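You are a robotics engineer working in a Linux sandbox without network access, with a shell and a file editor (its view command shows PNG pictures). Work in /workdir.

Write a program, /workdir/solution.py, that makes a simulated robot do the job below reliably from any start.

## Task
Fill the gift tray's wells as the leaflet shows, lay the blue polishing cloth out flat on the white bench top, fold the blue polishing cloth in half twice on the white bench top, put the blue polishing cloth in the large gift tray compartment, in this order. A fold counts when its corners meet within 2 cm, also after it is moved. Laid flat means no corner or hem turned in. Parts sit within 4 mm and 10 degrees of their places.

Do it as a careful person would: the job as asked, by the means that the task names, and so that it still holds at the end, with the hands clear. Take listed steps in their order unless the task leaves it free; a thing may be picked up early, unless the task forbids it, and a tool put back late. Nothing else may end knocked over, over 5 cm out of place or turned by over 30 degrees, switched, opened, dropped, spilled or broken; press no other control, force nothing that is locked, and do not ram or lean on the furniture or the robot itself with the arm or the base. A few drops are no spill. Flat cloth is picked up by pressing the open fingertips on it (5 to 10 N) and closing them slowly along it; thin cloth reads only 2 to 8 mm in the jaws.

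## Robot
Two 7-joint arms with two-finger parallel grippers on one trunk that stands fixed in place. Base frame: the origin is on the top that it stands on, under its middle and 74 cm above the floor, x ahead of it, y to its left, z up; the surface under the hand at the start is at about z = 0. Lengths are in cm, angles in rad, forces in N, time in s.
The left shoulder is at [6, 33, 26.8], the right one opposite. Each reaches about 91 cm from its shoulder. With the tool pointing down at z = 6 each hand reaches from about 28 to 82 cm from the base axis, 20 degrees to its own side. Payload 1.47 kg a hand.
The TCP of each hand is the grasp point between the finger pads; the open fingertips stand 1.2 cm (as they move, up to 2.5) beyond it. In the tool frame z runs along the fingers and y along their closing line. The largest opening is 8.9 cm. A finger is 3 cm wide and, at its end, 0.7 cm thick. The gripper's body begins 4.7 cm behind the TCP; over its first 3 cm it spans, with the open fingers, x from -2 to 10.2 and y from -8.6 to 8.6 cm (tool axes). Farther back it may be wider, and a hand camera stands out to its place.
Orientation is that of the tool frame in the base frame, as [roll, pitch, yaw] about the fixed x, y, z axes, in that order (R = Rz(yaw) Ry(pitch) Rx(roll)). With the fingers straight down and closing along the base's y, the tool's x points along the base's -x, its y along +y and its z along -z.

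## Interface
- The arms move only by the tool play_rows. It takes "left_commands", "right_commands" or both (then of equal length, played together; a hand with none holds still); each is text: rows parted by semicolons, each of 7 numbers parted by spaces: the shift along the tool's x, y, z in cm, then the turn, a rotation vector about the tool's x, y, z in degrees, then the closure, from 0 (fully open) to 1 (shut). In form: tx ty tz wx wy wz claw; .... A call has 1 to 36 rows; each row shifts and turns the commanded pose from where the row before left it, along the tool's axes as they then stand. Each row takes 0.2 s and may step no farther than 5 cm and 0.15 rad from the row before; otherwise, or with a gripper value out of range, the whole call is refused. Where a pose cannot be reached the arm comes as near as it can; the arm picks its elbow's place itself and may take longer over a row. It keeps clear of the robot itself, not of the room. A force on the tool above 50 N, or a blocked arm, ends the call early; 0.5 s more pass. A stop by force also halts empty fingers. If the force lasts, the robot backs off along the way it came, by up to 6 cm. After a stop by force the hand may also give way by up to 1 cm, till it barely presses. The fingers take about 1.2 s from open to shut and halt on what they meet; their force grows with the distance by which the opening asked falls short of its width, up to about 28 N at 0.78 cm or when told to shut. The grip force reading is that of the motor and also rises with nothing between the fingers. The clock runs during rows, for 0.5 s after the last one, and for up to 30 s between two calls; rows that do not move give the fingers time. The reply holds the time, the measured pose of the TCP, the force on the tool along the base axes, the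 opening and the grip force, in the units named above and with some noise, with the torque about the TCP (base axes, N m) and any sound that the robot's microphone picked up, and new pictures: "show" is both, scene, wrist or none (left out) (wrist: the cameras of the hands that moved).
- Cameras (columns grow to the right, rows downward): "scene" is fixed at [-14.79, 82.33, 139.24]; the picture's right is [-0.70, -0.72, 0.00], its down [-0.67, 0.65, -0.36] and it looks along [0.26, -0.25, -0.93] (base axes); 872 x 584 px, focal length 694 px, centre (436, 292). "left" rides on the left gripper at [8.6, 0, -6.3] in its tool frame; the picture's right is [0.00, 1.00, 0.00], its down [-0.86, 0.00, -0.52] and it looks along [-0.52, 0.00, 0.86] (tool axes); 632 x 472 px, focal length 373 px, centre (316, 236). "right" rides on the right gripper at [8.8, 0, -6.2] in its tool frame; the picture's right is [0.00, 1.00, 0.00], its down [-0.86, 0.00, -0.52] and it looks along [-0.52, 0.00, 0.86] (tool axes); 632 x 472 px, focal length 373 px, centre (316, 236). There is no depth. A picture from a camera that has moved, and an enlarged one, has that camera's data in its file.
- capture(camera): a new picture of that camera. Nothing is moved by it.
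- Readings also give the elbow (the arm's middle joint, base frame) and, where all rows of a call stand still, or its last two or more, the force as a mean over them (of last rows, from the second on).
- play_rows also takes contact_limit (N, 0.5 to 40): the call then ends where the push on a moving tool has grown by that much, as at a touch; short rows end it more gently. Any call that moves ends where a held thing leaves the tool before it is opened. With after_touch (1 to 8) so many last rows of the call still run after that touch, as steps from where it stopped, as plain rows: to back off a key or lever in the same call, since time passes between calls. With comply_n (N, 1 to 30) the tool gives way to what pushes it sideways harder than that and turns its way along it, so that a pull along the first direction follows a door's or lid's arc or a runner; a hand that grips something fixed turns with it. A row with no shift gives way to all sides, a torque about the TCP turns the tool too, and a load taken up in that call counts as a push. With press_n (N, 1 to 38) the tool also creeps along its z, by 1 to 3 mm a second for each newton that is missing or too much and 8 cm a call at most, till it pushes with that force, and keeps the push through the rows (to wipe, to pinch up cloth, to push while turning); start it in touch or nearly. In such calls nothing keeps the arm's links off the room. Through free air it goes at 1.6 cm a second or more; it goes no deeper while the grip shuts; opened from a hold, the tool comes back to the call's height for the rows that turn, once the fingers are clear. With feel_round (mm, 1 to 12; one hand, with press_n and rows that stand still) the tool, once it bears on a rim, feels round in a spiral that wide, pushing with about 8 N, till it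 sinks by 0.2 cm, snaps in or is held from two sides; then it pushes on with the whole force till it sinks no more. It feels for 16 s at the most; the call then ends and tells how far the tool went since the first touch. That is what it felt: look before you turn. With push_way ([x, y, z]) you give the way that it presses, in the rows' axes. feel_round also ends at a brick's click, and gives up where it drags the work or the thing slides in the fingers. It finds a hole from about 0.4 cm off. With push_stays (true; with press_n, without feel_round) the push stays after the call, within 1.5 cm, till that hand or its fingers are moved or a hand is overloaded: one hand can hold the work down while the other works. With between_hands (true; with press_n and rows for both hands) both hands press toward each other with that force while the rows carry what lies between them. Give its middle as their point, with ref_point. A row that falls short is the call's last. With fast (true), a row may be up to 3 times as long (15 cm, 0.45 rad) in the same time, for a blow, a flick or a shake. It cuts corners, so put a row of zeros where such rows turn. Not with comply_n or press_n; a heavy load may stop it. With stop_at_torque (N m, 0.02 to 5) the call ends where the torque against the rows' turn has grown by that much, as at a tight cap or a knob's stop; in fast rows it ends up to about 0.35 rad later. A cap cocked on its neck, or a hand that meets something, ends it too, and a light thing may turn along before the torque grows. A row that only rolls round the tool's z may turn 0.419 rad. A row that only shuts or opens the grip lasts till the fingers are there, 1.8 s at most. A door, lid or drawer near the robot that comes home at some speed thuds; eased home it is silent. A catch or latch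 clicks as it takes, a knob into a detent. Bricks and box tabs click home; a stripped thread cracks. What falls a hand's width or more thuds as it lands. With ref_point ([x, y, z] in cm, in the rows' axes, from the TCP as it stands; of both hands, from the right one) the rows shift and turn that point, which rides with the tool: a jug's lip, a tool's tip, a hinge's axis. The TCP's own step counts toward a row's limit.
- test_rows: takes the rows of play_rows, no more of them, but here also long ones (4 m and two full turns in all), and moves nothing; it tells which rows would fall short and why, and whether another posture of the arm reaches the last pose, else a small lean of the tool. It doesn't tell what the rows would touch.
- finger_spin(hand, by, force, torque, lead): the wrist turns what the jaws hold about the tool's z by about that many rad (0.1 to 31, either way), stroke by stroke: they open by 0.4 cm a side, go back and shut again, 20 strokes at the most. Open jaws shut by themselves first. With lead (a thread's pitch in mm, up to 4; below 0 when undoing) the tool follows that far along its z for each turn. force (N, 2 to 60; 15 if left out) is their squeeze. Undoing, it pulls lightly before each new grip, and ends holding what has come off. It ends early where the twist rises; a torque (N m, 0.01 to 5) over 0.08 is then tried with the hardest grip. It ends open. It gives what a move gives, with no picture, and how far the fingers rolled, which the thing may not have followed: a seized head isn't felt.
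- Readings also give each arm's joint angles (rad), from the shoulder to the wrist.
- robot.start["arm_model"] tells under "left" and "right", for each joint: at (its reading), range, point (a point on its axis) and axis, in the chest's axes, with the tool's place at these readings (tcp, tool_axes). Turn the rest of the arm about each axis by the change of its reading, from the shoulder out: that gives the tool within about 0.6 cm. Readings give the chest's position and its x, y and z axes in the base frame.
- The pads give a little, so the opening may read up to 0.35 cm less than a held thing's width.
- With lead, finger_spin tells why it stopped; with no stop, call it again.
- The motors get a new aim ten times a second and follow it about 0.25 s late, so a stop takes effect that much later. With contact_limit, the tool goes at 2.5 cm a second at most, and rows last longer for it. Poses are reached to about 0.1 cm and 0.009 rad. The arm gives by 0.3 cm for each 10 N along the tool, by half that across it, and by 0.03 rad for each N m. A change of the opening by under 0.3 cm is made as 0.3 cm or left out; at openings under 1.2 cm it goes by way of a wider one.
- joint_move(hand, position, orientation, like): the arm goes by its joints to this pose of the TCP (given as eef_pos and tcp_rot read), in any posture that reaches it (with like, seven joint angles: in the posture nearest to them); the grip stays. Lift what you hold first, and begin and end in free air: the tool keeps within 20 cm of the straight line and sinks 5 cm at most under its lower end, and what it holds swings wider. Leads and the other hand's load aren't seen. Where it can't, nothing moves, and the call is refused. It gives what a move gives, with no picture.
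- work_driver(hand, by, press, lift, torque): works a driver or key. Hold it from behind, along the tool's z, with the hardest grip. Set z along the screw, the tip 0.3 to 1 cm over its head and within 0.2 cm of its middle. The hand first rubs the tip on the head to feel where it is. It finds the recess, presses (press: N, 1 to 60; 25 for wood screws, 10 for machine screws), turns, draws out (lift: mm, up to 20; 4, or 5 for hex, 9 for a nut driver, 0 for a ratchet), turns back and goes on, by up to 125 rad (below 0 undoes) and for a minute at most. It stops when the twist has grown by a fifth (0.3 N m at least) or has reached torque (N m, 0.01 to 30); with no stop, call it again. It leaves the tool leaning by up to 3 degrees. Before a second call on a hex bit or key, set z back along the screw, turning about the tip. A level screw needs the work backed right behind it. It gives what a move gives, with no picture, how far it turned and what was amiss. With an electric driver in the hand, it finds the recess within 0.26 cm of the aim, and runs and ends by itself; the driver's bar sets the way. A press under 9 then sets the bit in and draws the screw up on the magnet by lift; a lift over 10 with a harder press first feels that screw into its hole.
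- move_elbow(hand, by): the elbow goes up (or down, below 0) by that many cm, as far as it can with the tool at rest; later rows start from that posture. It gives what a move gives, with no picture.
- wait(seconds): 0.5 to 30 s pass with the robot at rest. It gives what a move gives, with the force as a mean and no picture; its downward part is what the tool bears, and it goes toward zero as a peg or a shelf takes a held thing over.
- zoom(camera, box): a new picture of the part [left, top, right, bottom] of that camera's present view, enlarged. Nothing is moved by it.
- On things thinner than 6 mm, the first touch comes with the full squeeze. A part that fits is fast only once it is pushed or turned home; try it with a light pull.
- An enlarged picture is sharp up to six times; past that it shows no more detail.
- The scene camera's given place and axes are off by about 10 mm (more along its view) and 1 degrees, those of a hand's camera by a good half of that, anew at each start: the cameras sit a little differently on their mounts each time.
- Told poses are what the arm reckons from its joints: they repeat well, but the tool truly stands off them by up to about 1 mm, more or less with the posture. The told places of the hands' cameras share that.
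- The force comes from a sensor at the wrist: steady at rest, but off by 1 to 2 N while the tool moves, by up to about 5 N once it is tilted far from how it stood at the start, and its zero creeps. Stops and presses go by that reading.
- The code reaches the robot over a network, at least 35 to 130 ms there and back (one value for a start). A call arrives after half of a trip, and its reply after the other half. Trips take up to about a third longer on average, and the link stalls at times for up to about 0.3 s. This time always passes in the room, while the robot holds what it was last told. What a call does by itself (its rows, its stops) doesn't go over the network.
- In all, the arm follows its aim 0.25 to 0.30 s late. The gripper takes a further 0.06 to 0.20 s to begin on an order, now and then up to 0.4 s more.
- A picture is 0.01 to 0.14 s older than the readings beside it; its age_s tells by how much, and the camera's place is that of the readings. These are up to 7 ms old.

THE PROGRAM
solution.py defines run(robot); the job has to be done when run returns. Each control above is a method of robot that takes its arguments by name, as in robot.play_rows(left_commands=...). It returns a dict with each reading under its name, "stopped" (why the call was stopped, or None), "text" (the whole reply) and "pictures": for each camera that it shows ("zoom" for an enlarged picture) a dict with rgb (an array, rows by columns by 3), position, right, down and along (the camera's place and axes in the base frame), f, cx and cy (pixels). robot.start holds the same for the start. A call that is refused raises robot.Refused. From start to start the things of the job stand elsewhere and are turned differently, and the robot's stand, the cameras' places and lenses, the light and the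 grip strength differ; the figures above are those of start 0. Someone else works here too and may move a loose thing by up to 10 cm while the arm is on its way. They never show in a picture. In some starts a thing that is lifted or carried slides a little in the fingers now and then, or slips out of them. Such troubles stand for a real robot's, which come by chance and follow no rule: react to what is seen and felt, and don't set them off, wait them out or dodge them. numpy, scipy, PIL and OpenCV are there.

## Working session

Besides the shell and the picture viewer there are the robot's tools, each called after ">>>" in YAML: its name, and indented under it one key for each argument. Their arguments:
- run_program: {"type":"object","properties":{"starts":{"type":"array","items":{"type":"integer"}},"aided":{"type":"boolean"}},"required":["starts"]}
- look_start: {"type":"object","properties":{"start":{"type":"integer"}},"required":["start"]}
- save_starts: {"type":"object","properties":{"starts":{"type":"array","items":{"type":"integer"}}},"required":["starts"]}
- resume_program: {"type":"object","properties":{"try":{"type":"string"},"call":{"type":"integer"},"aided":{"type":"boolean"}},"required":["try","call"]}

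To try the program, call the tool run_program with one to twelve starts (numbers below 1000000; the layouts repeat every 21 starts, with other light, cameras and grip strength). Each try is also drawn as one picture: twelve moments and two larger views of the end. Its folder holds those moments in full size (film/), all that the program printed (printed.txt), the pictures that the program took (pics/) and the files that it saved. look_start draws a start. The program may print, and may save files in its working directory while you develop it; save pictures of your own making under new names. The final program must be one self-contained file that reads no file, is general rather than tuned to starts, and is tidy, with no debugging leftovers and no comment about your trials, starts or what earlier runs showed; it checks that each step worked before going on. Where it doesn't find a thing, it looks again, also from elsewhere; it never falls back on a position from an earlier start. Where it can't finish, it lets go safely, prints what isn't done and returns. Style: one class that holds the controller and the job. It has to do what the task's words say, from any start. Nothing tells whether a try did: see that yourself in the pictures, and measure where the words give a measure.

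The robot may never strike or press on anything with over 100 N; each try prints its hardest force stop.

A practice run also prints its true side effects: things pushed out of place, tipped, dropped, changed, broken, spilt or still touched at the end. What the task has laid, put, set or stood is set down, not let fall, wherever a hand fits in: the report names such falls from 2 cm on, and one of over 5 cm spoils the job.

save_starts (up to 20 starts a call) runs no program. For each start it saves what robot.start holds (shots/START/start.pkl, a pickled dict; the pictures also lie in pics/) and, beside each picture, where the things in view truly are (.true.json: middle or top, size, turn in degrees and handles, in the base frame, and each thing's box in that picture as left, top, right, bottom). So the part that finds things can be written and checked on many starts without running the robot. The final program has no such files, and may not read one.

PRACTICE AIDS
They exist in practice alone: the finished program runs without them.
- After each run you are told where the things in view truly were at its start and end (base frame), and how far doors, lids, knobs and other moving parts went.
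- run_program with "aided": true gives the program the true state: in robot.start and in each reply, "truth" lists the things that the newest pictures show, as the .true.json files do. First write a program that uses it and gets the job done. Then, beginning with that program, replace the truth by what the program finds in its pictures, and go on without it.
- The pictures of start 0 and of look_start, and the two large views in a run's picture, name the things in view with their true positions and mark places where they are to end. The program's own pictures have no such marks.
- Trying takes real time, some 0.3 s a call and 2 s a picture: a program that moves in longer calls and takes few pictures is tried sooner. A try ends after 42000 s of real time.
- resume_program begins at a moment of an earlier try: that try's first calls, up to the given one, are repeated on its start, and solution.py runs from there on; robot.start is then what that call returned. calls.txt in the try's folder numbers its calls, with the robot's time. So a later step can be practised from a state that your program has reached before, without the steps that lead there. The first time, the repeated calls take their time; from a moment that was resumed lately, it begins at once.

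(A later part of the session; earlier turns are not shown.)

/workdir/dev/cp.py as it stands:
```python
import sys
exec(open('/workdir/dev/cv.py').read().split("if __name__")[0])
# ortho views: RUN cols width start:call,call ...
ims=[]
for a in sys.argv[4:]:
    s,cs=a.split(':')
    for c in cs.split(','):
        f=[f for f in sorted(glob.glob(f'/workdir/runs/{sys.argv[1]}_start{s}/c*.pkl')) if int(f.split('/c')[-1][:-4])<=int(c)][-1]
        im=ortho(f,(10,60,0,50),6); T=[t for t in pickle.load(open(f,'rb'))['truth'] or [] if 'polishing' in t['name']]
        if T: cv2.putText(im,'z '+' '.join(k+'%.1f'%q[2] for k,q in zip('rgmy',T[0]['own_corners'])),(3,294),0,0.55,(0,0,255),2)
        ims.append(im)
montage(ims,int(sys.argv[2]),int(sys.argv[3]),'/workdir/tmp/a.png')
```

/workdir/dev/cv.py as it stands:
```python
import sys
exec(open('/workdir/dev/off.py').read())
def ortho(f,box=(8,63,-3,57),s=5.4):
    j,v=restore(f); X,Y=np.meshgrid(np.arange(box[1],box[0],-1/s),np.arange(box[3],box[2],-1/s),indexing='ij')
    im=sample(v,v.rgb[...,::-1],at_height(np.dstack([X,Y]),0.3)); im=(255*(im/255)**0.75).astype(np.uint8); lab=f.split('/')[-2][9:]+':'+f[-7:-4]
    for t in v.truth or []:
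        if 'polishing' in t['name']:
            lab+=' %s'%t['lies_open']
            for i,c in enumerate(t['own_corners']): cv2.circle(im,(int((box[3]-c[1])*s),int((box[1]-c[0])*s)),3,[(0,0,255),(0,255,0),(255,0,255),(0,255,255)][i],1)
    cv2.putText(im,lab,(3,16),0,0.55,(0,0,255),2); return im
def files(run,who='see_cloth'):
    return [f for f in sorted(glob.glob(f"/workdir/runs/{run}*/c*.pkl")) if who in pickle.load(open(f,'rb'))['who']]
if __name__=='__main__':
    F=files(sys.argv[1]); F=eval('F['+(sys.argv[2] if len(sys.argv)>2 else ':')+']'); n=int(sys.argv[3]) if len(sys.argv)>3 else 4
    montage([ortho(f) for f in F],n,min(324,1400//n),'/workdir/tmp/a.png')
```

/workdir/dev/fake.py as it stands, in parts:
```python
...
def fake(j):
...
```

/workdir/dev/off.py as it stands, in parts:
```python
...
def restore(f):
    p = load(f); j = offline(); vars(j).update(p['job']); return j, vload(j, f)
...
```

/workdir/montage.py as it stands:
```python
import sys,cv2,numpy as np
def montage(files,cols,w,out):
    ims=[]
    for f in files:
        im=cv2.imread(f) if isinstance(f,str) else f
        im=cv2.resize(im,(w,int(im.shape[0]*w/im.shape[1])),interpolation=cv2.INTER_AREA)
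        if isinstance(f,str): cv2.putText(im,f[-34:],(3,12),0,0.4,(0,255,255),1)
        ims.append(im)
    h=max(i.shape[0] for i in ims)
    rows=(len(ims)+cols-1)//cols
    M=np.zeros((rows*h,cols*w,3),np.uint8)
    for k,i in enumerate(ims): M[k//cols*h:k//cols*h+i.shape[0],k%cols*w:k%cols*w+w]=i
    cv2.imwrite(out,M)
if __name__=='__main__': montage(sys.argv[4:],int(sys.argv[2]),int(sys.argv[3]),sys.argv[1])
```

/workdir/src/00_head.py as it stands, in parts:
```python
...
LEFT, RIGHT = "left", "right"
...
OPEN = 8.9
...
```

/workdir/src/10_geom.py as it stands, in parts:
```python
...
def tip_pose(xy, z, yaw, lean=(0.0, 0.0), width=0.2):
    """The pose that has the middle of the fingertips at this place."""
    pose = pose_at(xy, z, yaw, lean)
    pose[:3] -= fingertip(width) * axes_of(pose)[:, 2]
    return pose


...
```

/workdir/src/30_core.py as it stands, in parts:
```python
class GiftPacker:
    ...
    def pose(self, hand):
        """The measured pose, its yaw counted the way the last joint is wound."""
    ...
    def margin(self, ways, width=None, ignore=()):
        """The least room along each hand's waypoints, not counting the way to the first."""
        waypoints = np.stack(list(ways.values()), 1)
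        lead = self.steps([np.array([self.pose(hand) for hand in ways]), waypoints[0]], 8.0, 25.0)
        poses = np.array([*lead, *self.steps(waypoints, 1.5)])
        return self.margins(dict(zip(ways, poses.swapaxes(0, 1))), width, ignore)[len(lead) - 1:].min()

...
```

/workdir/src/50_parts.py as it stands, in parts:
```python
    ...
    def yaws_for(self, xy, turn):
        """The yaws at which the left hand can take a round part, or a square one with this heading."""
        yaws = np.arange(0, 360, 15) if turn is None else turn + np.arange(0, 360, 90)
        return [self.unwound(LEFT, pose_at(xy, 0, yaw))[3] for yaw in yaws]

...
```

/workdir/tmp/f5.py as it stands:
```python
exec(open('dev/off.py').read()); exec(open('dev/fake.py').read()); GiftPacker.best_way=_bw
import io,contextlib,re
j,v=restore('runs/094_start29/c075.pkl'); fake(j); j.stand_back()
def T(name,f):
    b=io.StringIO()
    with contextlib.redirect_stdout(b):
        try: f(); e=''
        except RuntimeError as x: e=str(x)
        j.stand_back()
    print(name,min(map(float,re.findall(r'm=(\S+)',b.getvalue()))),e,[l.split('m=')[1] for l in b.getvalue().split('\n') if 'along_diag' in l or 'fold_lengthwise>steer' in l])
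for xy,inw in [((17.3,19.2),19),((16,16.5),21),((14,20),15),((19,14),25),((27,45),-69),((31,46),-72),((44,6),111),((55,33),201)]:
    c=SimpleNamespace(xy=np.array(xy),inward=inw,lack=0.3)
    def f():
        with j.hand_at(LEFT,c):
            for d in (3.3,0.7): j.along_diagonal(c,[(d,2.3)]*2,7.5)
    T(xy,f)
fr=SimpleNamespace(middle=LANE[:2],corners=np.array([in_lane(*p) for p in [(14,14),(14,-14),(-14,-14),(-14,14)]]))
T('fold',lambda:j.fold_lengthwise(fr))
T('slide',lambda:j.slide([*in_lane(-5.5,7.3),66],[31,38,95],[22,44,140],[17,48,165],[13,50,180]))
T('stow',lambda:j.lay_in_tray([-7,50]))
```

```bash
cd /workdir; cat src/60_cloth.py
```

```text
    # ------------------------------------------------------------------ handling cloth

    def see_cloth(self, hand=LEFT, whole=True, first=()):
        """The cloth's shape, from as many views as it takes to see some or the whole of it."""
        known, cloth = 0, None
        self.go_home(hand)
        for view in self.look_from(hand, np.array([*first, *LOOKOUTS[hand]], float)):
            cells, places = cloth_cells(view)
            known = np.where(known == 0, np.sign(cells), known)
            mask = largest_patch(cv2.morphologyEx(np.uint8(known > 0), cv2.MORPH_OPEN, np.ones((3, 3))))
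            unseen = (cv2.dilate(mask, np.ones((9, 9))) > 0) & cv2.erode(np.uint8(known == 0), np.ones((3, 3)))
            cloth = shape_of(mask, places) if mask.sum() > 3000 else None
            if cloth and not (whole and unseen.any()):
                break
        self.go_home(hand)
        if cloth is None:
            raise RuntimeError("the cloth wasn't found")
        return cloth

    def tips(self, hand):
        """The hand's pose, with the place of its shut fingertips for that of the TCP."""
        pose = self.pose(hand)
        return np.r_[pose[:3] + fingertip(0.2) * axes_of(pose)[:, 2], pose[3:]]

    def steer(self, hands, waypoints, step=2.5, opening=None):
        """Lead the fingertips through waypoints (one per hand in each), turning and leaning the wrists as the room demands."""
        def rated(tips):
            poses = [[tip_pose(tip, max(tip[2], 0.1 + 0.025 * length(tip[4:])), tip[3], tip[4:], opening or self.width(hand))
                      for hand, tip in zip(hands, pair)] for pair in tips]
            paths = dict(zip(hands, self.steps([np.array([*map(self.pose, hands)]), *np.array(poses)], step).swapaxes(0, 1)))
            margins = self.margins(paths, opening)
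            cost = (np.maximum(0.4 - margins, 0) ** 2).sum() + 0.01 * abs(tips - waypoints).sum()
            return SimpleNamespace(tips=tips, paths=paths, cost=cost, least=margins.min())

        best = rated(np.array(waypoints))
        for _ in range(400):
            if best.least > 0:
                break
            tips = best.tips.copy()
            tips[self.random.integers(len(tips)), self.random.integers(len(hands)), 3:] += self.random.normal(0, [2, 4, 4])
            best = min(best, rated(tips), key=lambda option: option.cost)
        if best.least < -0.8:
            raise RuntimeError("no room to move the cloth")
        self.follow(best.paths, opening)

    def touch_down(self, tips, yaws, depth, opening, stroke, hover=4.5):
        """Set the fingertips on tips of the cloth, the inner finger this deep in, with room for an inward stroke."""
        ways = {}
        for hand, tip in tips.items():
            inward = toward(tip.inward)
            xy = tip.xy + (depth - opening / 2) * inward
            lows = [self.unwound(hand, tip_pose(xy, 0.9, tip.inward + turn, width=opening)) for turn in (-90, 90, -100, -110, -70)]
            plans = [[tip_pose(xy, hover, low[3], low[4:] + lean, opening), low, shifted(low, stroke * inward, -0.7)]
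                     for low in lows for lean in [(0, 0), (-12, 0), (-22, 4), (9, -5)]]
            costs = [abs(wrap(low[3] - yaws[hand])) / 30 + abs(wrap(low[3] - tip.inward, 90)) / 10 for _, low, _ in plans]
            ways[hand] = self.best_way(hand, plans, opening, costs=np.array(costs), least=-0.7)[:2]
            self.travel(hand, ways[hand][0], opening)
        self.play({hand: np.linspace(*way, int(1.6 * hover))[1:] for hand, way in ways.items()}, contact_limit=4)
        self.play({hand: np.linspace(way[1], shifted(way[1], z=-1.5), 6) for hand, way in ways.items()}, contact_limit=3)

    def pinch(self, spots, opening, sweep):
        """Press on the bench and close the fingers slowly, moving inward by this share of what they close."""
        openings = np.r_[[opening] * 3, np.arange(opening, 1.1, -0.4), 0, 0, 0]
        sweeps = sweep * (opening - np.r_[opening, openings[:-1]])
        self.play({hand: [shifted(self.pose(hand), by * toward(spot.inward)) for by in sweeps] for hand, spot in spots.items()},
                  openings, press_n=8)
        return self.holds_cloth(spots)

    def bite(self, tips, yaws, depth=3.3, hover=4.5):
        """Pinch up the very edge of the cloth: the outer finger sweeps it against the inner.

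        Tells whether all hands hold some; if not, all let go again.
        """
        opening = depth + 1.3
        self.touch_down(tips, yaws, depth, opening, opening / 2, hover)
        if self.pinch(tips, opening, 0.5):
            return True
        self.lay_edge({hand: tip.inward + 180 for hand, tip in tips.items()})
        return False

    def holds_cloth(self, hands):
        return min(map(self.width, hands)) > 0.08

    def lift_off(self, hands):
        """Raise the fingers, leaning the wrists homeward and so away from the sill."""
        starts = {hand: self.tips(hand) for hand in hands}
        self.steer(hands, [[pose_at(start, max(z, start[2]), start[3], start[4:] + lean * unit(HOME[hand][:2] - start[:2]))
                            for hand, start in starts.items()] for z, lean in [(1.5, 0), (2.5, 10), (5.0, 18)]])

    def lay_edge(self, outwards):
        """Let go of the tips and nudge them over outward, then stroke out the crease that the pinch has left."""
        starts = {hand: self.tips(hand) for hand in outwards}
        self.play({hand: [self.pose(hand)] * 2 for hand in outwards}, 4.0)
        self.steer(outwards, [[pose_at(starts[hand][:2] + out * toward(way), z, starts[hand][3]) for hand, way in outwards.items()]
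                              for out, z in [(2.5, 1.3), (2.5, 2.0), (-1.5, 2.0)]], 0.8)
        with suppress(RuntimeError):
            self.stroke({hand: SimpleNamespace(xy=starts[hand][:2] + 3.8 * toward(way), inward=way + 180) for hand, way in outwards.items()})
        self.lift_off(outwards)

    def stroke(self, tips, depth=6.0):
        """Hold the cloth down with the inner finger while the outer one, opening, skims over the tip."""
        openings = np.r_[[1.3] * 5, np.arange(1.3, depth + 0.5, 0.4), [depth + 0.5] * 3]
        asides, paths = np.array([0, 3, -3, 6, -6]), {}
        for hand, tip in tips.items():
            inward, yaw = toward(tip.inward), self.pose(hand)[3]
            ways = [[tip_pose(tip.xy + (depth - opening / 2) * inward, z, yaw + wrap(tip.inward + 90 - yaw, 180),
                              turned([np.degrees(0.25 / (opening + 0.7)), aside], tip.inward), opening)
                     for z, opening in [(1.6, 1.3), (0.75, 1.3), *((0.35, opening) for opening in openings)]] for aside in asides]
            paths[hand] = self.best_way(hand, ways, 4.0, costs=0.5 * abs(asides), least=-0.7)
        self.follow({hand: [*np.linspace(self.pose(hand), path[0], 6), *np.linspace(*path[:2], 4)] for hand, path in paths.items()}, 1.3)
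        self.play({hand: path[2:] for hand, path in paths.items()}, openings, press_n=4)

    def release(self, hands):
        self.play({hand: [self.pose(hand)] for hand in hands}, 4.5)
        self.lift_off(hands)

    # ------------------------------------------------------------------ spreading the cloth

    @staticmethod
    def abreast(along, z, apart, yaws, splay=0.0, back=0.0):
        """Fingertip poses side by side in the lane, with yaws counted from it and the wrists leaning apart and back."""
        middle = min(0.0, 12 - apart / 2) * (along > 0)
        return [pose_at(in_lane(along, middle + side * apart / 2), z, LANE[2] + yaw, turned([-back, side * splay], LANE[2]))
                for side, yaw in zip(SIDE.values(), yaws)]

    def hands_apart(self):
        return length(self.tips(LEFT)[:3] - self.tips(RIGHT)[:3])

    def hang(self, yaws, most):
        """Lift the cloth over the near end of the lane and draw it taut, this far at most. Gives its width there."""
        apart = np.clip(self.hands_apart() - 3, 17.0, 20.0)
        lift = [[raised(self.tips(hand), 3.0) for hand in SIDE], self.abreast(-7, 14, apart, yaws, 20)]
        self.steer(SIDE, lift * (self.tips(LEFT)[2] < 14).item() + [self.abreast(-16, 29, apart, yaws, 30)])
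        for hand in SIDE:
            if self.twist(hand) > 0.9:
                self.now.update(self.robot.move_elbow(hand=hand, by=30))
        way, gains = toward(LANE[2] + 90), np.arange(0.0, (most - apart) / 2, 0.2)
        taut = self.play({hand: [shifted(self.pose(hand), SIDE[hand] * gain * way) for gain in gains] for hand in SIDE}, contact_limit=2.0)
        if not self.holds_cloth(SIDE):
            raise RuntimeError("the cloth slipped out of the fingers")
        return self.hands_apart() - 1.0 * taut

    def draw_out(self, cloth):
        """Let the cloth hang from one tip and lay it out lengthwise, so that a corner trails behind."""
        tips = [tip_of(cloth, cloth.outline @ toward(angle)) for angle in range(0, 360, 30)]
        tips.sort(key=lambda tip: max(0, abs(length(tip.xy - SHOULDER[LEFT][:2]) - 33) - 9) - length(tip.xy - cloth.middle) + self.random.normal())
        self.travel(RIGHT, PARKED)
        for tip in tips:
            with suppress(RuntimeError):
                self.bite({LEFT: tip}, {LEFT: -120}, hover=7.5)
                break
        if self.opening[LEFT] > 0:
            raise RuntimeError("the cloth couldn't be pinched")
        yaw = LANE[2] - 70
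        self.steer([LEFT], [[raised(self.tips(LEFT), 9)], [pose_at((31, 37), 42, yaw)], [pose_at((30, 6), 42, yaw)]], 3.5)
        self.steer([LEFT], [[pose_at(xy, z, yaw)] for xy, z in [((30, 9), 36), ((32, 42), 4), ((32.5, 48), 1)]])

    def take_trailing_corner(self, hand, yaw, depths, reach):
        for depth in depths:
            cloth = self.see_cloth(hand, whole=False)
            if self.bite({hand: tip_of(cloth, reach(cloth.outline))}, {hand: yaw}, depth, 6.0):
                return
        raise RuntimeError("a corner of the cloth couldn't be pinched")

    def lay_by_hem(self, hanging=(-90, -90), landing=(-45, -135)):
        """With two neighbouring corners in hand, let the cloth hang and lay it down the lane."""
        apart = self.hang(hanging, 26.0)
        way = [(-14, 26, 0, 30), (-9, 22, 0, 30), (0, 12, 0.25, 25), (7, 5, 0.7, 12), (10.8, 2, 1, 0)]
        self.steer(SIDE, [self.abreast(along, z, apart - share, np.add(hanging, share * np.subtract(landing, hanging)), splay)
                          for along, z, share, splay in way])
        self.lay_edge({hand: LANE[2] + yaw + 90 for hand, yaw in zip(SIDE, landing)})

    def open_out(self, cloth):
        """Find two neighbouring corners by letting the cloth hang, and lay it out from them.

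        Hung from any point, its lowest point is a corner; hung from both, it is a neighbour of that corner.
        """
        self.draw_out(cloth)
        self.take_trailing_corner(RIGHT, -170, (3.5, 4.2, 4.9), lambda outline: length(outline - self.tips(LEFT)[:2]))
        yaws = (-70, -120)
        apart = self.hang(yaws, 29.0)
        self.steer(SIDE, [self.abreast(along, z, apart, yaws, splay, back)
                          for along, z, splay, back in [(-15, 20, 25, 0), (1, 7, 10, 10), (14, 1, 0, 20)]])
        self.release([LEFT])
        self.take_trailing_corner(LEFT, LANE[2] - 90, (3.3, 3.8, 4.4), lambda outline: -outline @ toward(LANE[2]))
        self.lay_by_hem((-90, -180), (-45, -180))

    def stand_back(self):
        """Lay any cloth that is held down the lane, and go home."""
        holding = [hand for hand in SIDE if self.opening[hand] == 0]
        if any(self.tips(hand)[2] > 4 for hand in holding):
            ends = dict(zip(SIDE, self.abreast(9, 2, np.clip(self.hands_apart() - 2, 17, 24), (-70, -130))))
            self.steer(holding, [[ends[hand] for hand in holding]])
        if holding:
            self.release(holding)
        low = [hand for hand in SIDE if self.tips(hand)[2] < 3.0]
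        if low:
            self.lift_off(low)
        for hand in (RIGHT, LEFT):
            self.go_home(hand)

    def lay_again(self, cloth):
        """Take the two near corners, which trailed last time, and lay the cloth out from them."""
        corners = dict(zip(SIDE, corners_of(cloth)[:1:-1]))
        if self.bite(corners, {hand: LANE[2] - 90 - 45 * SIDE[hand] for hand in SIDE}):
            self.lay_by_hem()

    @contextmanager
    def hand_at(self, hand, flaw):
        """Bring a hand in low from the middle of the lane, so as to pass under the sill, and take it back the same way."""
        self.go_home(OTHER[hand])
        if self.twist(hand) > 0.7:
            self.go_home(hand)
        hub, start, end = in_lane(-1.5), *(flaw.xy + inside * toward(flaw.inward) for inside in (7.7, 3.0))
        stops = [(xy, z, lean_to_reach(xy) * (hand == LEFT)) for xy, z in [(hub, 4), (hub, 2), (start, 1), (end, 0)]]
        yaws = [self.unwound(hand, pose_at(start, 0, flaw.inward + turn))[3] for turn in (-90, 90)]
        above = self.best_way(hand, [[tip_pose(xy, z, yaw, lean) for xy, z, lean in stops] for yaw in yaws], 1.3)[0]
        self.travel(hand, above, 1.3)
        way = [[pose_at(hub, 2.4, above[3])], [pose_at(start, 2.0, above[3], stops[2][2])]]
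        self.steer([hand], way)
        try:
            yield
        finally:
            self.steer([hand], [*way[::-1], [pose_at(hub, 5.0, above[3], 18 * unit(HOME[hand][:2] - hub))]], opening=1.3)

    def stroke_out(self, hand, flaw):
        """Unroll a flap that lies on top of the cloth, or as much of it as the fingers span."""
        self.stroke({hand: SimpleNamespace(xy=flaw.xy + max(0, 2 * flaw.lack - 6.6) * toward(flaw.inward), inward=flaw.inward)}, 8.3)
        self.steer([hand], [[raised(self.tips(hand), 2.9)]])

    def smooth_hems(self, cloth):
        """Stroke each turned-in hem of the opened cloth for as long as that helps. Gives its new shape."""
        for turn in (0, 90, -90):
            before = np.inf
            while cloth.area > 0.8 * CLOTH_SIDE ** 2:
                flaws = hem_flaws(cloth, turn)
                lack = sum(flaw.lack for flaw in flaws)
                if not 0 < lack < 0.75 * before:
                    break
                for flaw in flaws:
                    hand = RIGHT if max(flaw.xy + 4 * toward(flaw.inward)) < 30 else LEFT
                    with suppress(RuntimeError), self.hand_at(hand, flaw):
                        self.stroke_out(hand, flaw)
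                self.stand_back()
                before, cloth = lack, self.see_cloth()
        return cloth

    def along_diagonal(self, corner, places, opening=None):
        """Lead the left fingertips, closing along a corner's diagonal, through places of [depth, height] on it."""
        yaw = self.pose(LEFT)[3] + wrap(corner.inward + 90 - self.pose(LEFT)[3], 180)
        spots = [(corner.xy + depth * toward(corner.inward), z) for depth, z in places]
        self.steer([LEFT], [[pose_at(xy, z, yaw, lean_to_reach(xy))] for xy, z in spots], 1.2, opening)

    def see_corner(self, corner):
        """Look at a corner from close by: across its tip for what it lacks, and from farther in for the tip's height."""
        sights = []
        for depth in (3.0, 0.4):
            self.along_diagonal(corner, [(corner.lack + depth, 2.3)] * 2, 7.5)
            view = self.look(LEFT)
            cells, places = top_view(view, view.blue * view.clear, self.pose(LEFT)[:2], 7, 0.0, 0.05)
            mask = largest_patch(cv2.morphologyEx(np.uint8(cells > 0.15), cv2.MORPH_OPEN, np.ones((3, 3))))
            if not mask.any():
                raise RuntimeError("the cloth's corner wasn't where it had been seen")
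            seen = corner_flaw(shape_of(mask, places), corner.inward + 180)
            sights.append([seen.xy @ toward(seen.inward) + seen.lack, view.origin[:2] @ toward(seen.inward)])
        parallax, baseline = np.diff(sights, axis=0)[0]
        seen.height = view.origin[2] * parallax / max(parallax - baseline, 1.0)
        return seen

    def uncurl(self, corner):
        """Take a raised tip by its faces and turn it over like a page, which bends its crease the other way."""
        depth = np.interp(corner.lack, [1.1, 2.0], [0.3, 1.6])
        self.along_diagonal(corner, [(depth, 2.3)] * 4 + [(depth, 0.6)], 3.4)
        openings = np.r_[np.arange(3.4, 1.1, -0.4), 0, 0, 0]
        sweeps = 1.7 - np.r_[3.4, openings[:-1]] / 2
        self.play({LEFT: [shifted(self.pose(LEFT), by * toward(corner.inward)) for by in sweeps]}, openings)
        if self.holds_cloth([LEFT]):
            self.along_diagonal(corner, [(3, 2), (10, 2.4), *[(11, 0.5)] * 3, (10, 2.4), (3, 2), (2.2, 1.6)])
        self.grip(LEFT, 3.4)
        self.along_diagonal(corner, [(2.2, 2.3)])

    def sharpen(self, corner):
        """Stroke out a turned corner and uncurl a raised one. Gives what it lacks in the end."""
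        with suppress(RuntimeError), self.hand_at(LEFT, corner):
            corner = self.see_corner(corner)
            for _ in range(3):
                before = corner.lack
                if corner.lack > (1.35 if corner.height > 0.75 else 0.85):
                    self.stroke_out(LEFT, corner)
                    corner = self.see_corner(corner)
                if 0.45 < corner.lack < 2.2 and corner.height > (0.75 if corner.lack > 0.75 else 1.25):
                    self.uncurl(corner)
                    corner = self.see_corner(corner)
                if corner.lack > before - 0.15:
                    break
        return corner.lack

    def lies_low(self, corner, tolerance):
        """Whether a corner is neither turned in nor raised, so that it won't catch on the bench in the fold."""
        with suppress(RuntimeError), self.hand_at(LEFT, corner):
            corner = self.see_corner(corner)
            return max(corner.lack, corner.height - 0.15) < tolerance
        return False

    def fold_reach(self, frame):
        """How far from the flat cloth's middle the left hand has room to pinch it for the fold; None if it has none."""
        for reach in FOLD_GRIP - np.array([0.0, 0.7, 1.4]):
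            pinch = tip_pose(frame.middle + turned([0, reach], frame.heading), 0.2, frame.heading - 90)
            if self.margin({LEFT: [pinch, pinch]}, 4.0) > 0.2:
                return reach
        return None

    def lies_flat(self, cloth, tolerance):
        """Whether the cloth lies square and at its full size in the lane, with room for the hands to fold it."""
        frame = frame_of(cloth)
        lack = max([frame.stray - 1.0, *(flaw.lack for turn in (0, 90, 180, 270) for flaw in hem_flaws(cloth, turn))])
        in_place = length(frame.middle - LANE[:2]) < 5.0 and self.fold_reach(frame) is not None
        return in_place and lack < tolerance + 0.6 and frame.skew < 2.2

    def finish_off(self, cloth, tolerance):
        """Put right the hems and corners of the opened cloth. Tells whether it then lies flat."""
        cloth = self.smooth_hems(cloth)
        left, right = corners_of(cloth)[:2]
        corners = [corner_flaw(cloth, heading(left.xy - right.xy) + turn) for turn in (-45, -135, 45, 135)]
        if max([self.sharpen(corner) for corner in corners[:2]]) > tolerance + 0.15:
            return False
        return self.lies_flat(self.see_cloth(), tolerance) and all(self.lies_low(corner, tolerance) for corner in corners[2:])

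    def spread_cloth(self):
        """Work the cloth until it lies flat in the lane, and give its frame."""
        layings = 0
        for tolerance in self.tolerances:
            self.stand_back()
            cloth = self.see_cloth()
            if cloth.area > 0.8 * CLOTH_SIDE ** 2:
                flat = self.finish_off(cloth, tolerance)
                self.stand_back()
                cloth = self.see_cloth()
                if flat and self.lies_flat(cloth, tolerance):
                    return frame_of(cloth)
            corners = corners_of(cloth)
            opened = cloth.area > 0.49 * CLOTH_SIDE ** 2 and length(corners[2].xy - corners[3].xy) > 18
            layings = layings + 1 if opened and layings < (9 if cloth.area > 0.9 * CLOTH_SIDE ** 2 else 3) else 0
            try:
                (self.lay_again if layings else self.open_out)(cloth)
            except RuntimeError:
                layings *= 3
        raise RuntimeError("the cloth couldn't be laid flat")
```

```bash
cd /workdir; cat src/70_fold.py; cat dev/e39.py dev/e42.py; cat dev/ed.py; cat l.sh; nproc; free -g
```

```text
    # ------------------------------------------------------------------ folding and stowing the cloth

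    def fold_lengthwise(self, frame):
        """Pinch up the cloth along its middle so that it hangs double, and draw it down with its hems trailing."""
        way = heading([1, -1, -1, 1] @ frame.corners) - 90
        reaches = {LEFT: self.fold_reach(frame), RIGHT: -FOLD_GRIP}
        apart = reaches[LEFT] - reaches[RIGHT]
        spots = {hand: SimpleNamespace(xy=frame.middle + turned([0, reach], way), inward=way) for hand, reach in reaches.items()}
        self.touch_down(spots, dict.fromkeys(SIDE, way - 90), 2.0, 4.0, 0.0)
        if not self.pinch(spots, 4.0, 0.0):
            raise RuntimeError("the cloth's middle couldn't be pinched")
        self.steer(SIDE, [[raised(self.tips(hand), 3.0) for hand in SIDE], self.abreast(4, 10, apart, (-90, -90), 5)], 1.8)
        arc = [(9.5, 14.5, 8, 14), (8.5, 13, 8, 13), (3.5, 11.6, 8, 10), (-1.5, 10, 8, 10), (-5.3, 7, 10, 15), (-8, 3.5, 15, 17), (-9.3, 1.2, 17, 20)]
        self.steer(SIDE, [self.abreast(along, z, apart, (-90, -90), splay, back) for along, z, splay, back in arc], 1.5)
        self.slip_off(SIDE, -toward(LANE[2]), 1.0)

    def slide(self, *places):
        """Press on the folded cloth and slide it through places of [x, y, heading of its leading side]."""
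        def pressing(x, y, lead):
            lean = np.interp(length([x, y] - SHOULDER[LEFT][:2]), [15, 28], [25, 0])
            return tip_pose((x, y), 0.3 + 1.5 * np.sin(np.radians(lean)), lead - 270, lean * toward(lead - 90), 5.0)

        flat = self.steps([pose_at(place, 0, place[2]) for place in [*places[:1] * 4, *places]], 2.0, 5.0)
        path = np.array([pressing(*pose[[0, 1, 3]]) for pose in flat])
        if self.margin({LEFT: path}, 5.0) < -0.7:
            raise RuntimeError("no room to slide the cloth")
        self.travel(LEFT, shifted(path[0], z=2.0), 5.0)
        self.lower(LEFT, path[0][2] - 0.6, 3, 0.25)
        self.play({LEFT: shifted(path, z=self.pose(LEFT)[2] - path[0][2])}, press_n=7)
        self.play({LEFT: [shifted(self.pose(LEFT), z=z) for z in (0.7, 1.5, 1.5, 1.5)]})
        self.lift_off([LEFT])

    def see_folded(self, folds, about, xy=None):
        """The frame of the cloth, which should lie folded so many times, lengthwise along about this heading."""
        close = [pose_at(np.add(xy, [0, aside]), 32, -90, (0, lean)) for aside, lean in [(7, -10), (11, 0)] if xy is not None]
        frame = frame_of(self.see_cloth(first=close), about)
        if frame.stray > 2.5 or abs(frame.sides - CLOTH_SIDE / np.array([2, folds, 2, folds])).max() > 2.5:
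            raise RuntimeError("the cloth isn't folded neatly")
        return frame

    def slide_to_edge(self, frame):
        """Slide the folded cloth between the arm's foot and the tray, till its frame's near side overhangs the bench.

        Gives the middles of that side and of the opposite one.
        """
        foot = SHOULDER[LEFT][1] + 6.3
        y = min(foot + 11.0, (foot + min(self.on_tray([-16.25, -10.0])[1], self.on_tray([-5.0, -10.0])[1])) / 2)
        size = frame.sides[1::2].mean()
        for tried in range(6):
            far, way = frame.corners[:2].mean(0), toward(frame.heading)
            spot, goal = np.r_[far - (size - 7) * way, frame.heading + 180], [FRONT_EDGE_X - OVERHANG + 7, y, 180]
            if (abs(spot - goal) < np.array([0.5, 1.5, 5]) * (1 + tried / 4)).all():
                return far - size * way, far
            places = [[31, 38, 95], [22, y - 6, 140], [17, y - 2, 165], [13, y, 180]] if spot[0] > 27 else [goal]
            self.slide(spot, *places)
            frame = self.see_folded(round(CLOTH_SIDE / size), 0, (places[-1][0] + size / 2 - 4, y))
        raise RuntimeError("the cloth couldn't be slid to the edge")

    def take_overhang(self, y):
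        """Grip the overhanging cloth by its faces, flat enough to clamp all its layers. Gives the place of the grip."""
        def beside(out, aside, z, lean):
            return tip_pose((FRONT_EDGE_X - out, y + aside), z, -90, (-lean, 0))

        self.travel(LEFT, beside(7.5, 0, 8, 60), 6.0)
        for aside, z in [(0, 0.1), (-1.2, -0.6), (0.8, 0.7), (-2.3, 0.1), (-0.5, -0.9)]:
            self.move(LEFT, beside(7.5, aside, 1.0, 78))
            self.play({LEFT: self.steps([self.pose(LEFT), beside(0.7, aside, z, 78)], 1.0)}, contact_limit=4)
            self.grip(LEFT, 0.0, 6)
            self.grip(LEFT, 0.0, 2)
            if self.holds_cloth([LEFT]) and self.width(LEFT) < 0.6:
                return self.tips(LEFT)[:2]
            self.grip(LEFT, 6.0)
        self.move(LEFT, beside(7.5, 0, 1.0, 78), beside(7.5, 0, 8, 60))
        raise RuntimeError("the overhanging cloth couldn't be gripped")

    def fold_across(self, near, far):
        """Lay the doubled cloth's overhanging end on its other end."""
        start = self.take_overhang(near[1] + CORNER_SIDE)
        change = far + (start - near) * [-1, 1] - [0.3, 0] - start
        arc = [(0.06, 3.5, -60), (0.24, 8, -35), (0.5, 9.5, -5), (0.8, 7.3, 22), (1, 3.8, 40), (1, 1.6, 45)]
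        self.steer([LEFT], [[pose_at(start + share * change, z, -90, (lean, 1.5 * z - 2))] for share, z, lean in arc], 1.8)
        self.slip_off([LEFT], toward(0), 1.0)
        self.pat(far + [[-1.8, 0], [-1.8, 5.2]])

    def slip_off(self, hands, out, rise):
        """Open the leaning hands a little, and draw their lower fingers out from under the cloth."""
        ways = []
        for pose in map(self.pose, hands):
            across = axes_of(pose)[:, 1]
            freed = pose + np.r_[0.9 * np.sign(across[2]) * across, 0, 0, 0]
            ways.append([pose, pose, freed, freed, shifted(freed, 3.2 * out, rise), shifted(freed, 4.2 * out, 5.5)])
        self.follow(dict(zip(hands, self.steps(np.swapaxes(ways, 0, 1), 0.7).swapaxes(0, 1))), 1.8)

    def pat(self, places):
        """Press the folded cloth's layers together at these places."""
        for xy in places:
            above = tip_pose(xy, 5.0, -90)
            self.travel(LEFT, above, 1.3)
            self.lower(LEFT, above[2] - 4.7, 3, 0.3)
            self.move(LEFT, above)

    def lay_in_tray(self, near):
        """Lift the cloth by its overhanging back, and draw it down into the compartment with its corners trailing."""
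        y = self.take_overhang(near[1] + CORNER_SIDE)[1]
        self.move(LEFT, tip_pose((-3, y), 6, -90, (-55, 0)), tip_pose((2, y + 3), 14, -90, (-20, 14)), pose_at((7, 62), 21, -90), step=2.5)
        out = toward(self.tray[2] + 180)
        arc = [(8, 1, 18.5, 0), (9.3, 1, 13.6, 0), (8.8, 1, 12.3, 0), (5, 0.8, 11.4, 5), (1, 0.4, 10.2, 20),
               (-3, -0.1, 7.6, 35), (-5.4, -0.5, 4.5, 38), (-6, -0.7, 2, 38)]
        way = [tip_pose(self.on_tray(COMPARTMENT + [x, y - near[1] + aside]), z, self.tray[2] - 90, lean * out) for x, aside, z, lean in arc]
        self.move(LEFT, way[0])
        self.move(LEFT, *way[1:], step=1.5)
        self.slip_off([LEFT], out, 3.0)
        self.pat(self.on_tray(COMPARTMENT + [[-6.3, -4], [-6.3, 4], [4, 4.7]]))
_fw = GiftPacker.fill_wells
GiftPacker.fill_wells = lambda j: (_fw(j), LOG('FILLED', j.filled))
_fl = GiftPacker.fold_lengthwise
GiftPacker.fold_lengthwise = lambda j, f: (short(j, f), _fl(j, f))
@guarded
def run(robot):
    s, j = begin(robot); j.clutter = {}
    trace('hang', 'bite'); watch('fold_lengthwise>steer', 'fold_across>slip_off', 'fold_across>steer', 'lay_in_tray>move')
    j.work(); print('DONE')
SPREAD_ROUNDS=2
_fl = GiftPacker.fold_lengthwise
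GiftPacker.fold_lengthwise = lambda j, f: (short(j, f), _fl(j, f))
@guarded
def run(robot):
    s, j = resume(robot); watch('fold_lengthwise>steer', 'fold_across>slip_off', 'fold_across>steer', 'lay_in_tray>move')
    j.pack_cloth(); print('DONE')
def ed(p, *pairs):
    p='/workdir/src/'+p+'.py'; s=open(p).read()
    for a,b in zip(pairs[::2],pairs[1::2]):
        assert s.count(a)==1, (p,a,s.count(a))
        s=s.replace(a,b)
    open(p,'w').write(s)
R=runs/${2:-x}; [ -d $R ] || R=$(ls -dr runs/${2:-}*/ | head -1); grep -E "${1:-.}" $R/log.txt | sed -E 's/ z=[^ ]* F=/ F=/; s/M=.* w=/w=/; s/ \[[0-9]+s t=[0-9]+\]//; s/[a-z_>]*>([a-z_]+>[a-z_]+ )/\1/; /^#/s/([0-9]\.[0-9])[0-9]([] ])/\1\2/g; s/,g=.*//' | tr -s ' ' | cut -c1-170
2
               total        used        free      shared  buff/cache   available
Mem:               3           0           3           0           0           3
Swap:              0           0           0
```

```bash
cd /workdir; cat tmp/f9.py; cat dev/off.py dev/fake.py; ls runs | tail -30; cat dev/st.py
```

```text
exec(open('tmp/f5.py').read().split('for xy,inw')[0])
for xy,inw in [((17.3,19.2),19),((14.6,18.6),17),((14,20),15),((16,16.5),21),((13.5,17),21),((20,20),21),((24,43),-69)]:
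    c=SimpleNamespace(xy=np.array(xy),inward=inw,lack=0.3)
    def f():
        with j.hand_at(LEFT,c):
            for d in (3.3,0.7): j.along_diagonal(c,[(d,2.3)]*2,7.5)
    T(xy,f)
T('stow',lambda:j.lay_in_tray([-7,50]))
for f in sorted(glob.glob('runs/096_start60/c*.pkl'))[-9:]+sorted(glob.glob('runs/062_start4/c*.pkl'))[-3:]:
    j,v=restore(f); print(f[-12:],j.green_spots(v),end='')
j,v=restore('runs/096_start60/c183.pkl'); fake(j); print(); T('topple',lambda:j.topple_ring(np.array([48.6,33.9])))
import glob, pickle, sys
src=''.join(open(f).read() for f in sorted(glob.glob('/workdir/src/[0-8]*.py')))
exec(compile(src,'src','exec'))
np.set_printoptions(precision=2, suppress=True, linewidth=200)
P = lambda *a: np.array((list(a)+[0, 0])[:6], float)
def offline(n=1):
    return GiftPacker(SimpleNamespace(start=pickle.load(open(f'/workdir/shots/{n}/start.pkl','rb'))))
sys.path[:0]=['/workdir/dev','/workdir']
from geo import load
from montage import montage
def vload(j, f):
    p = load(f); j.now.update(p['st']); v = j.view_of(p['cam'], p); v.truth = p['truth']; v.rgb = p['rgb']; v.file = f; v.p = p; return v
KIND = {'brooch mount':'brooch','polish phial':'phial','pill pot':'pot','thimble':'thimble','napkin ring':'ring'}
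def restore(f):
    p = load(f); j = offline(); vars(j).update(p['job']); return j, vload(j, f)
def why(j, v, kind, floor=0.0):
    for px in outlines(v, *part_colour(v, kind), convex=kind!="phial"):
        flat = to_level(v, px, 2.2+floor); f = robust_fit(lambda x: part_errors(v, PARTS[kind], px, x, floor), flat.mean(0))
        print(v.file[-8:], kind, px.mean(0), f.x, 'area %.2f' % (area(flat)/PARTS[kind].width**2), stands_out(v, kind, px), 'err', np.percentile(abs(f.fun), [50, 75]), 'room %.1f' % j.room_distance(np.linspace([*flat.mean(0), 2.2+floor], v.origin, 30)).min())
def show(v, kind, c, floor=0.0, size=110):
    q0 = np.round(to_pixels(v, np.r_[c, floor+2.0])); k = 330/size
    im = cv2.resize(cv2.getRectSubPix(v.rgb[..., ::-1].copy(), (size, size), tuple(q0-.5)), None, fx=k, fy=k, interpolation=cv2.INTER_CUBIC); im = (255*(im/255.)**0.7).astype(np.uint8)
    for px in outlines(v, *part_colour(v, kind), convex=kind!="phial"):
        for q in px: cv2.circle(im, tuple(((q-q0+size/2)*k).astype(int)), 1, (0, 255, 0))
    for z, r in PARTS[kind].profile:
        for q in to_pixels(v, at_height(c+r*toward(np.arange(0, 360, 8.)), floor+z)): cv2.circle(im, tuple(((q-q0+size/2)*k).astype(int)), 0, (255, 255, 0))
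    return im
class Fake:
    """kinematic stand-in"""
    def __init__(s,j): s.j=j
def fake(j):
    import time
    t=[time.time()]
    def play(paths,openings=None,**o):
        m=j.margins({h:np.array(p) for h,p in paths.items()}).min()
        for h,p in paths.items():
            p=np.array(p); st=np.vstack([j.pose(h),p]); A=axes_of(st)
            assert length(np.diff(st[:,:3],axis=0)).max()<5 and Rotation.from_matrix(A[:-1].transpose(0,2,1)@A[1:]).magnitude().max()<0.15
            if openings is not None: j.opening[h]=np.ravel(openings)[-1]; j.now[h+'_width']=max(0.3,j.opening[h])
            p[-1,2]=max(p[-1,2],2.5*-axes_of(p[-1])[2,2])
            j.now[h+'_joint angles']=sweep(h,j.now[h+'_joint angles'],p,1,[]).joints; j.now[h+'_eef_pos']=p[-1,:3]; j.now[h+'_tcp_rot']=Rotation.from_matrix(axes_of(p[-1])).as_euler('xyz')
        import traceback
        print('%.0fs'%(time.time()-t[0]),'>'.join(x.name for x in traceback.extract_stack()[-5:-1] if x.name not in('<module>','follow','move'))[-40:],'m=%.1f'%m,*[np.round(j.pose(h)).astype(int) for h in paths]); t[0]=time.time(); return False
    j.play=play
def explain(j,h,way,width=4.6):
    lead=j.steps([j.pose(h),way[0]],8.0,25.0); P_=np.array([*lead,*j.steps(way,1.5)]); a=sweep(h,j.now[h+'_joint angles'],P_,width,[]); n=len(lead)-1
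    print(np.round(way[0]),'joint %.1f room %.1f clutter %.1f'%(a.room[n:].min(),(j.room_distance(a.centres)-a.radii)[n:].min(),(j.clutter_distance(a.centres)-a.radii)[n:].min()),'all %.1f'%j.margin({h:way},width),a.joints)
_bw=GiftPacker.best_way
def bw(j,h,ways,width,*a,**k):
    try: return _bw(j,h,ways,width,*a,**k)
    except RuntimeError:
        print(j.now[h+'_joint angles'])
        for w in ways[:6]: explain(j,h,w,width)
        raise
GiftPacker.best_way=bw
def _gh(j,h):
    j.travel(h,HOME[h]); home=HOME[h]; q=[np.radians(heading(home[:2] - SHOULDER[h][:2])) * JOINT_SENSE[h][0], -0.3, 0.0, 2.3, 0.0, 1.1, 0.0]
    j.now[h+'_joint angles']=sweep(h,q,np.tile(home,(3,1)),OPEN,[]).joints
GiftPacker.go_home=_gh
089_start29
090_start29
091_start39
091_start40
091_start41
091_start42
091_start43
091_start44
091_start45
091_start46
091_start47
091_start48
091_start49
091_start50
092_start29
093_start29
094_start29
095_start29
096_start51
096_start52
096_start53
096_start54
096_start55
096_start56
096_start57
096_start58
096_start59
096_start60
096_start61
096_start62
import sys,glob,pickle
p=pickle.load(open(sorted(glob.glob(f'/workdir/runs/{sys.argv[1]}/c*.pkl'))[-1],'rb'))['job']
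open('/workdir/dev/state.py','w').write('STATE = _pk.loads(%r)\n'%pickle.dumps({k:p[k] for k in ('mount','white','tray','leaflet','clutter','filled')})+'''def resume(robot):
    s, j = begin(robot); vars(j).update(STATE); j.clutter.pop('cloth', None); return s, j
''')
```

```bash
cd /workdir; cat tmp/f5.py | head -20; cat > tmp/g1.py <<'E'
exec(open('tmp/f5.py').read().split('for xy,inw')[0])
j,v=restore('runs/096_start60/c183.pkl'); fake(j); print(j.leaflet, j.tray, j.pose(LEFT))
xy=np.array([48.6,33.9])
for yaw in j.yaws_for(xy,None):
    out=[]
    for lean in [(0,0),(-12,5),(-25,5)]:
        way=[tip_pose(xy,z,yaw,lean,OPEN) for z in (5,2.2)]
        out.append(j.margin({LEFT:way},OPEN))
    print(yaw,np.array(out))
E
python3 tmp/g1.py; python3 dev/cp.py 096 3 1500 60:183,60:160,60:157 2>&1 | tail -3; ls runs/096_start60/c1[5-9]*
```

```text
exec(open('dev/off.py').read()); exec(open('dev/fake.py').read()); GiftPacker.best_way=_bw
import io,contextlib,re
j,v=restore('runs/094_start29/c075.pkl'); fake(j); j.stand_back()
def T(name,f):
    b=io.StringIO()
    with contextlib.redirect_stdout(b):
        try: f(); e=''
        except RuntimeError as x: e=str(x)
        j.stand_back()
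    print(name,min(map(float,re.findall(r'm=(\S+)',b.getvalue()))),e,[l.split('m=')[1] for l in b.getvalue().split('\n') if 'along_diag' in l or 'fold_lengthwise>steer' in l])
for xy,inw in [((17.3,19.2),19),((16,16.5),21),((14,20),15),((19,14),25),((27,45),-69),((31,46),-72),((44,6),111),((55,33),201)]:
    c=SimpleNamespace(xy=np.array(xy),inward=inw,lack=0.3)
    def f():
        with j.hand_at(LEFT,c):
            for d in (3.3,0.7): j.along_diagonal(c,[(d,2.3)]*2,7.5)
    T(xy,f)
fr=SimpleNamespace(middle=LANE[:2],corners=np.array([in_lane(*p) for p in [(14,14),(14,-14),(-14,-14),(-14,14)]]))
T('fold',lambda:j.fold_lengthwise(fr))
T('slide',lambda:j.slide([*in_lane(-5.5,7.3),66],[31,38,95],[22,44,140],[17,48,165],[13,50,180]))
T('stow',lambda:j.lay_in_tray([-7,50]))
0s _gh>travel m=7.3 [  27   -4   26 -120    0    0]
0s _gh>travel m=3.2 [  32   58   24 -135    0    0]
[41.44 72.89  2.19] [14.75 68.61  9.03] [ 25.98  79.84  33.96 -89.73  -0.12 -18.11]
0.0 [-5.78 -2.18  3.13]
-345.0 [  0.34  -4.74 -19.02]
-330.0 [  0.34  -1.45 -16.17]
-315.0 [  0.34   1.84 -13.06]
-300.0 [  0.34   2.77 -10.2 ]
-285.0 [ 0.34  2.77 -7.35]
-270.0 [ 0.34  2.77 -4.22]
-255.0 [ 0.34  2.77 -1.08]
-240.0 [0.35 2.78 2.02]
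-225.0 [0.35 2.78 5.03]
-210.0 [0.35 2.78 5.  ]
-195.0 [0.35 2.78 4.83]
-180.0 [0.35 2.78 4.92]
-165.0 [0.35 2.79 4.88]
-150.0 [0.35 2.79 4.83]
-135.0 [0.35 2.79 4.57]
-120.0 [0.35 2.79 4.49]
-105.0 [0.35 2.79 4.4 ]
-90.0 [0.35 2.79 4.31]
-75.0 [0.35 2.8  4.21]
-60.0 [0.35 2.8  4.12]
-45.0 [0.35 2.8  4.05]
-30.0 [0.35 2.8  3.46]
-15.0 [-2.49  1.22  2.94]
    s,cs=a.split(':')
    ^^^^
ValueError: too many values to unpack (expected 2)
runs/096_start60/c155.pkl
runs/096_start60/c159.pkl
runs/096_start60/c162.pkl
runs/096_start60/c165.pkl
runs/096_start60/c168.pkl
runs/096_start60/c171.pkl
runs/096_start60/c174.pkl
runs/096_start60/c177.pkl
runs/096_start60/c180.pkl
runs/096_start60/c183.pkl
```

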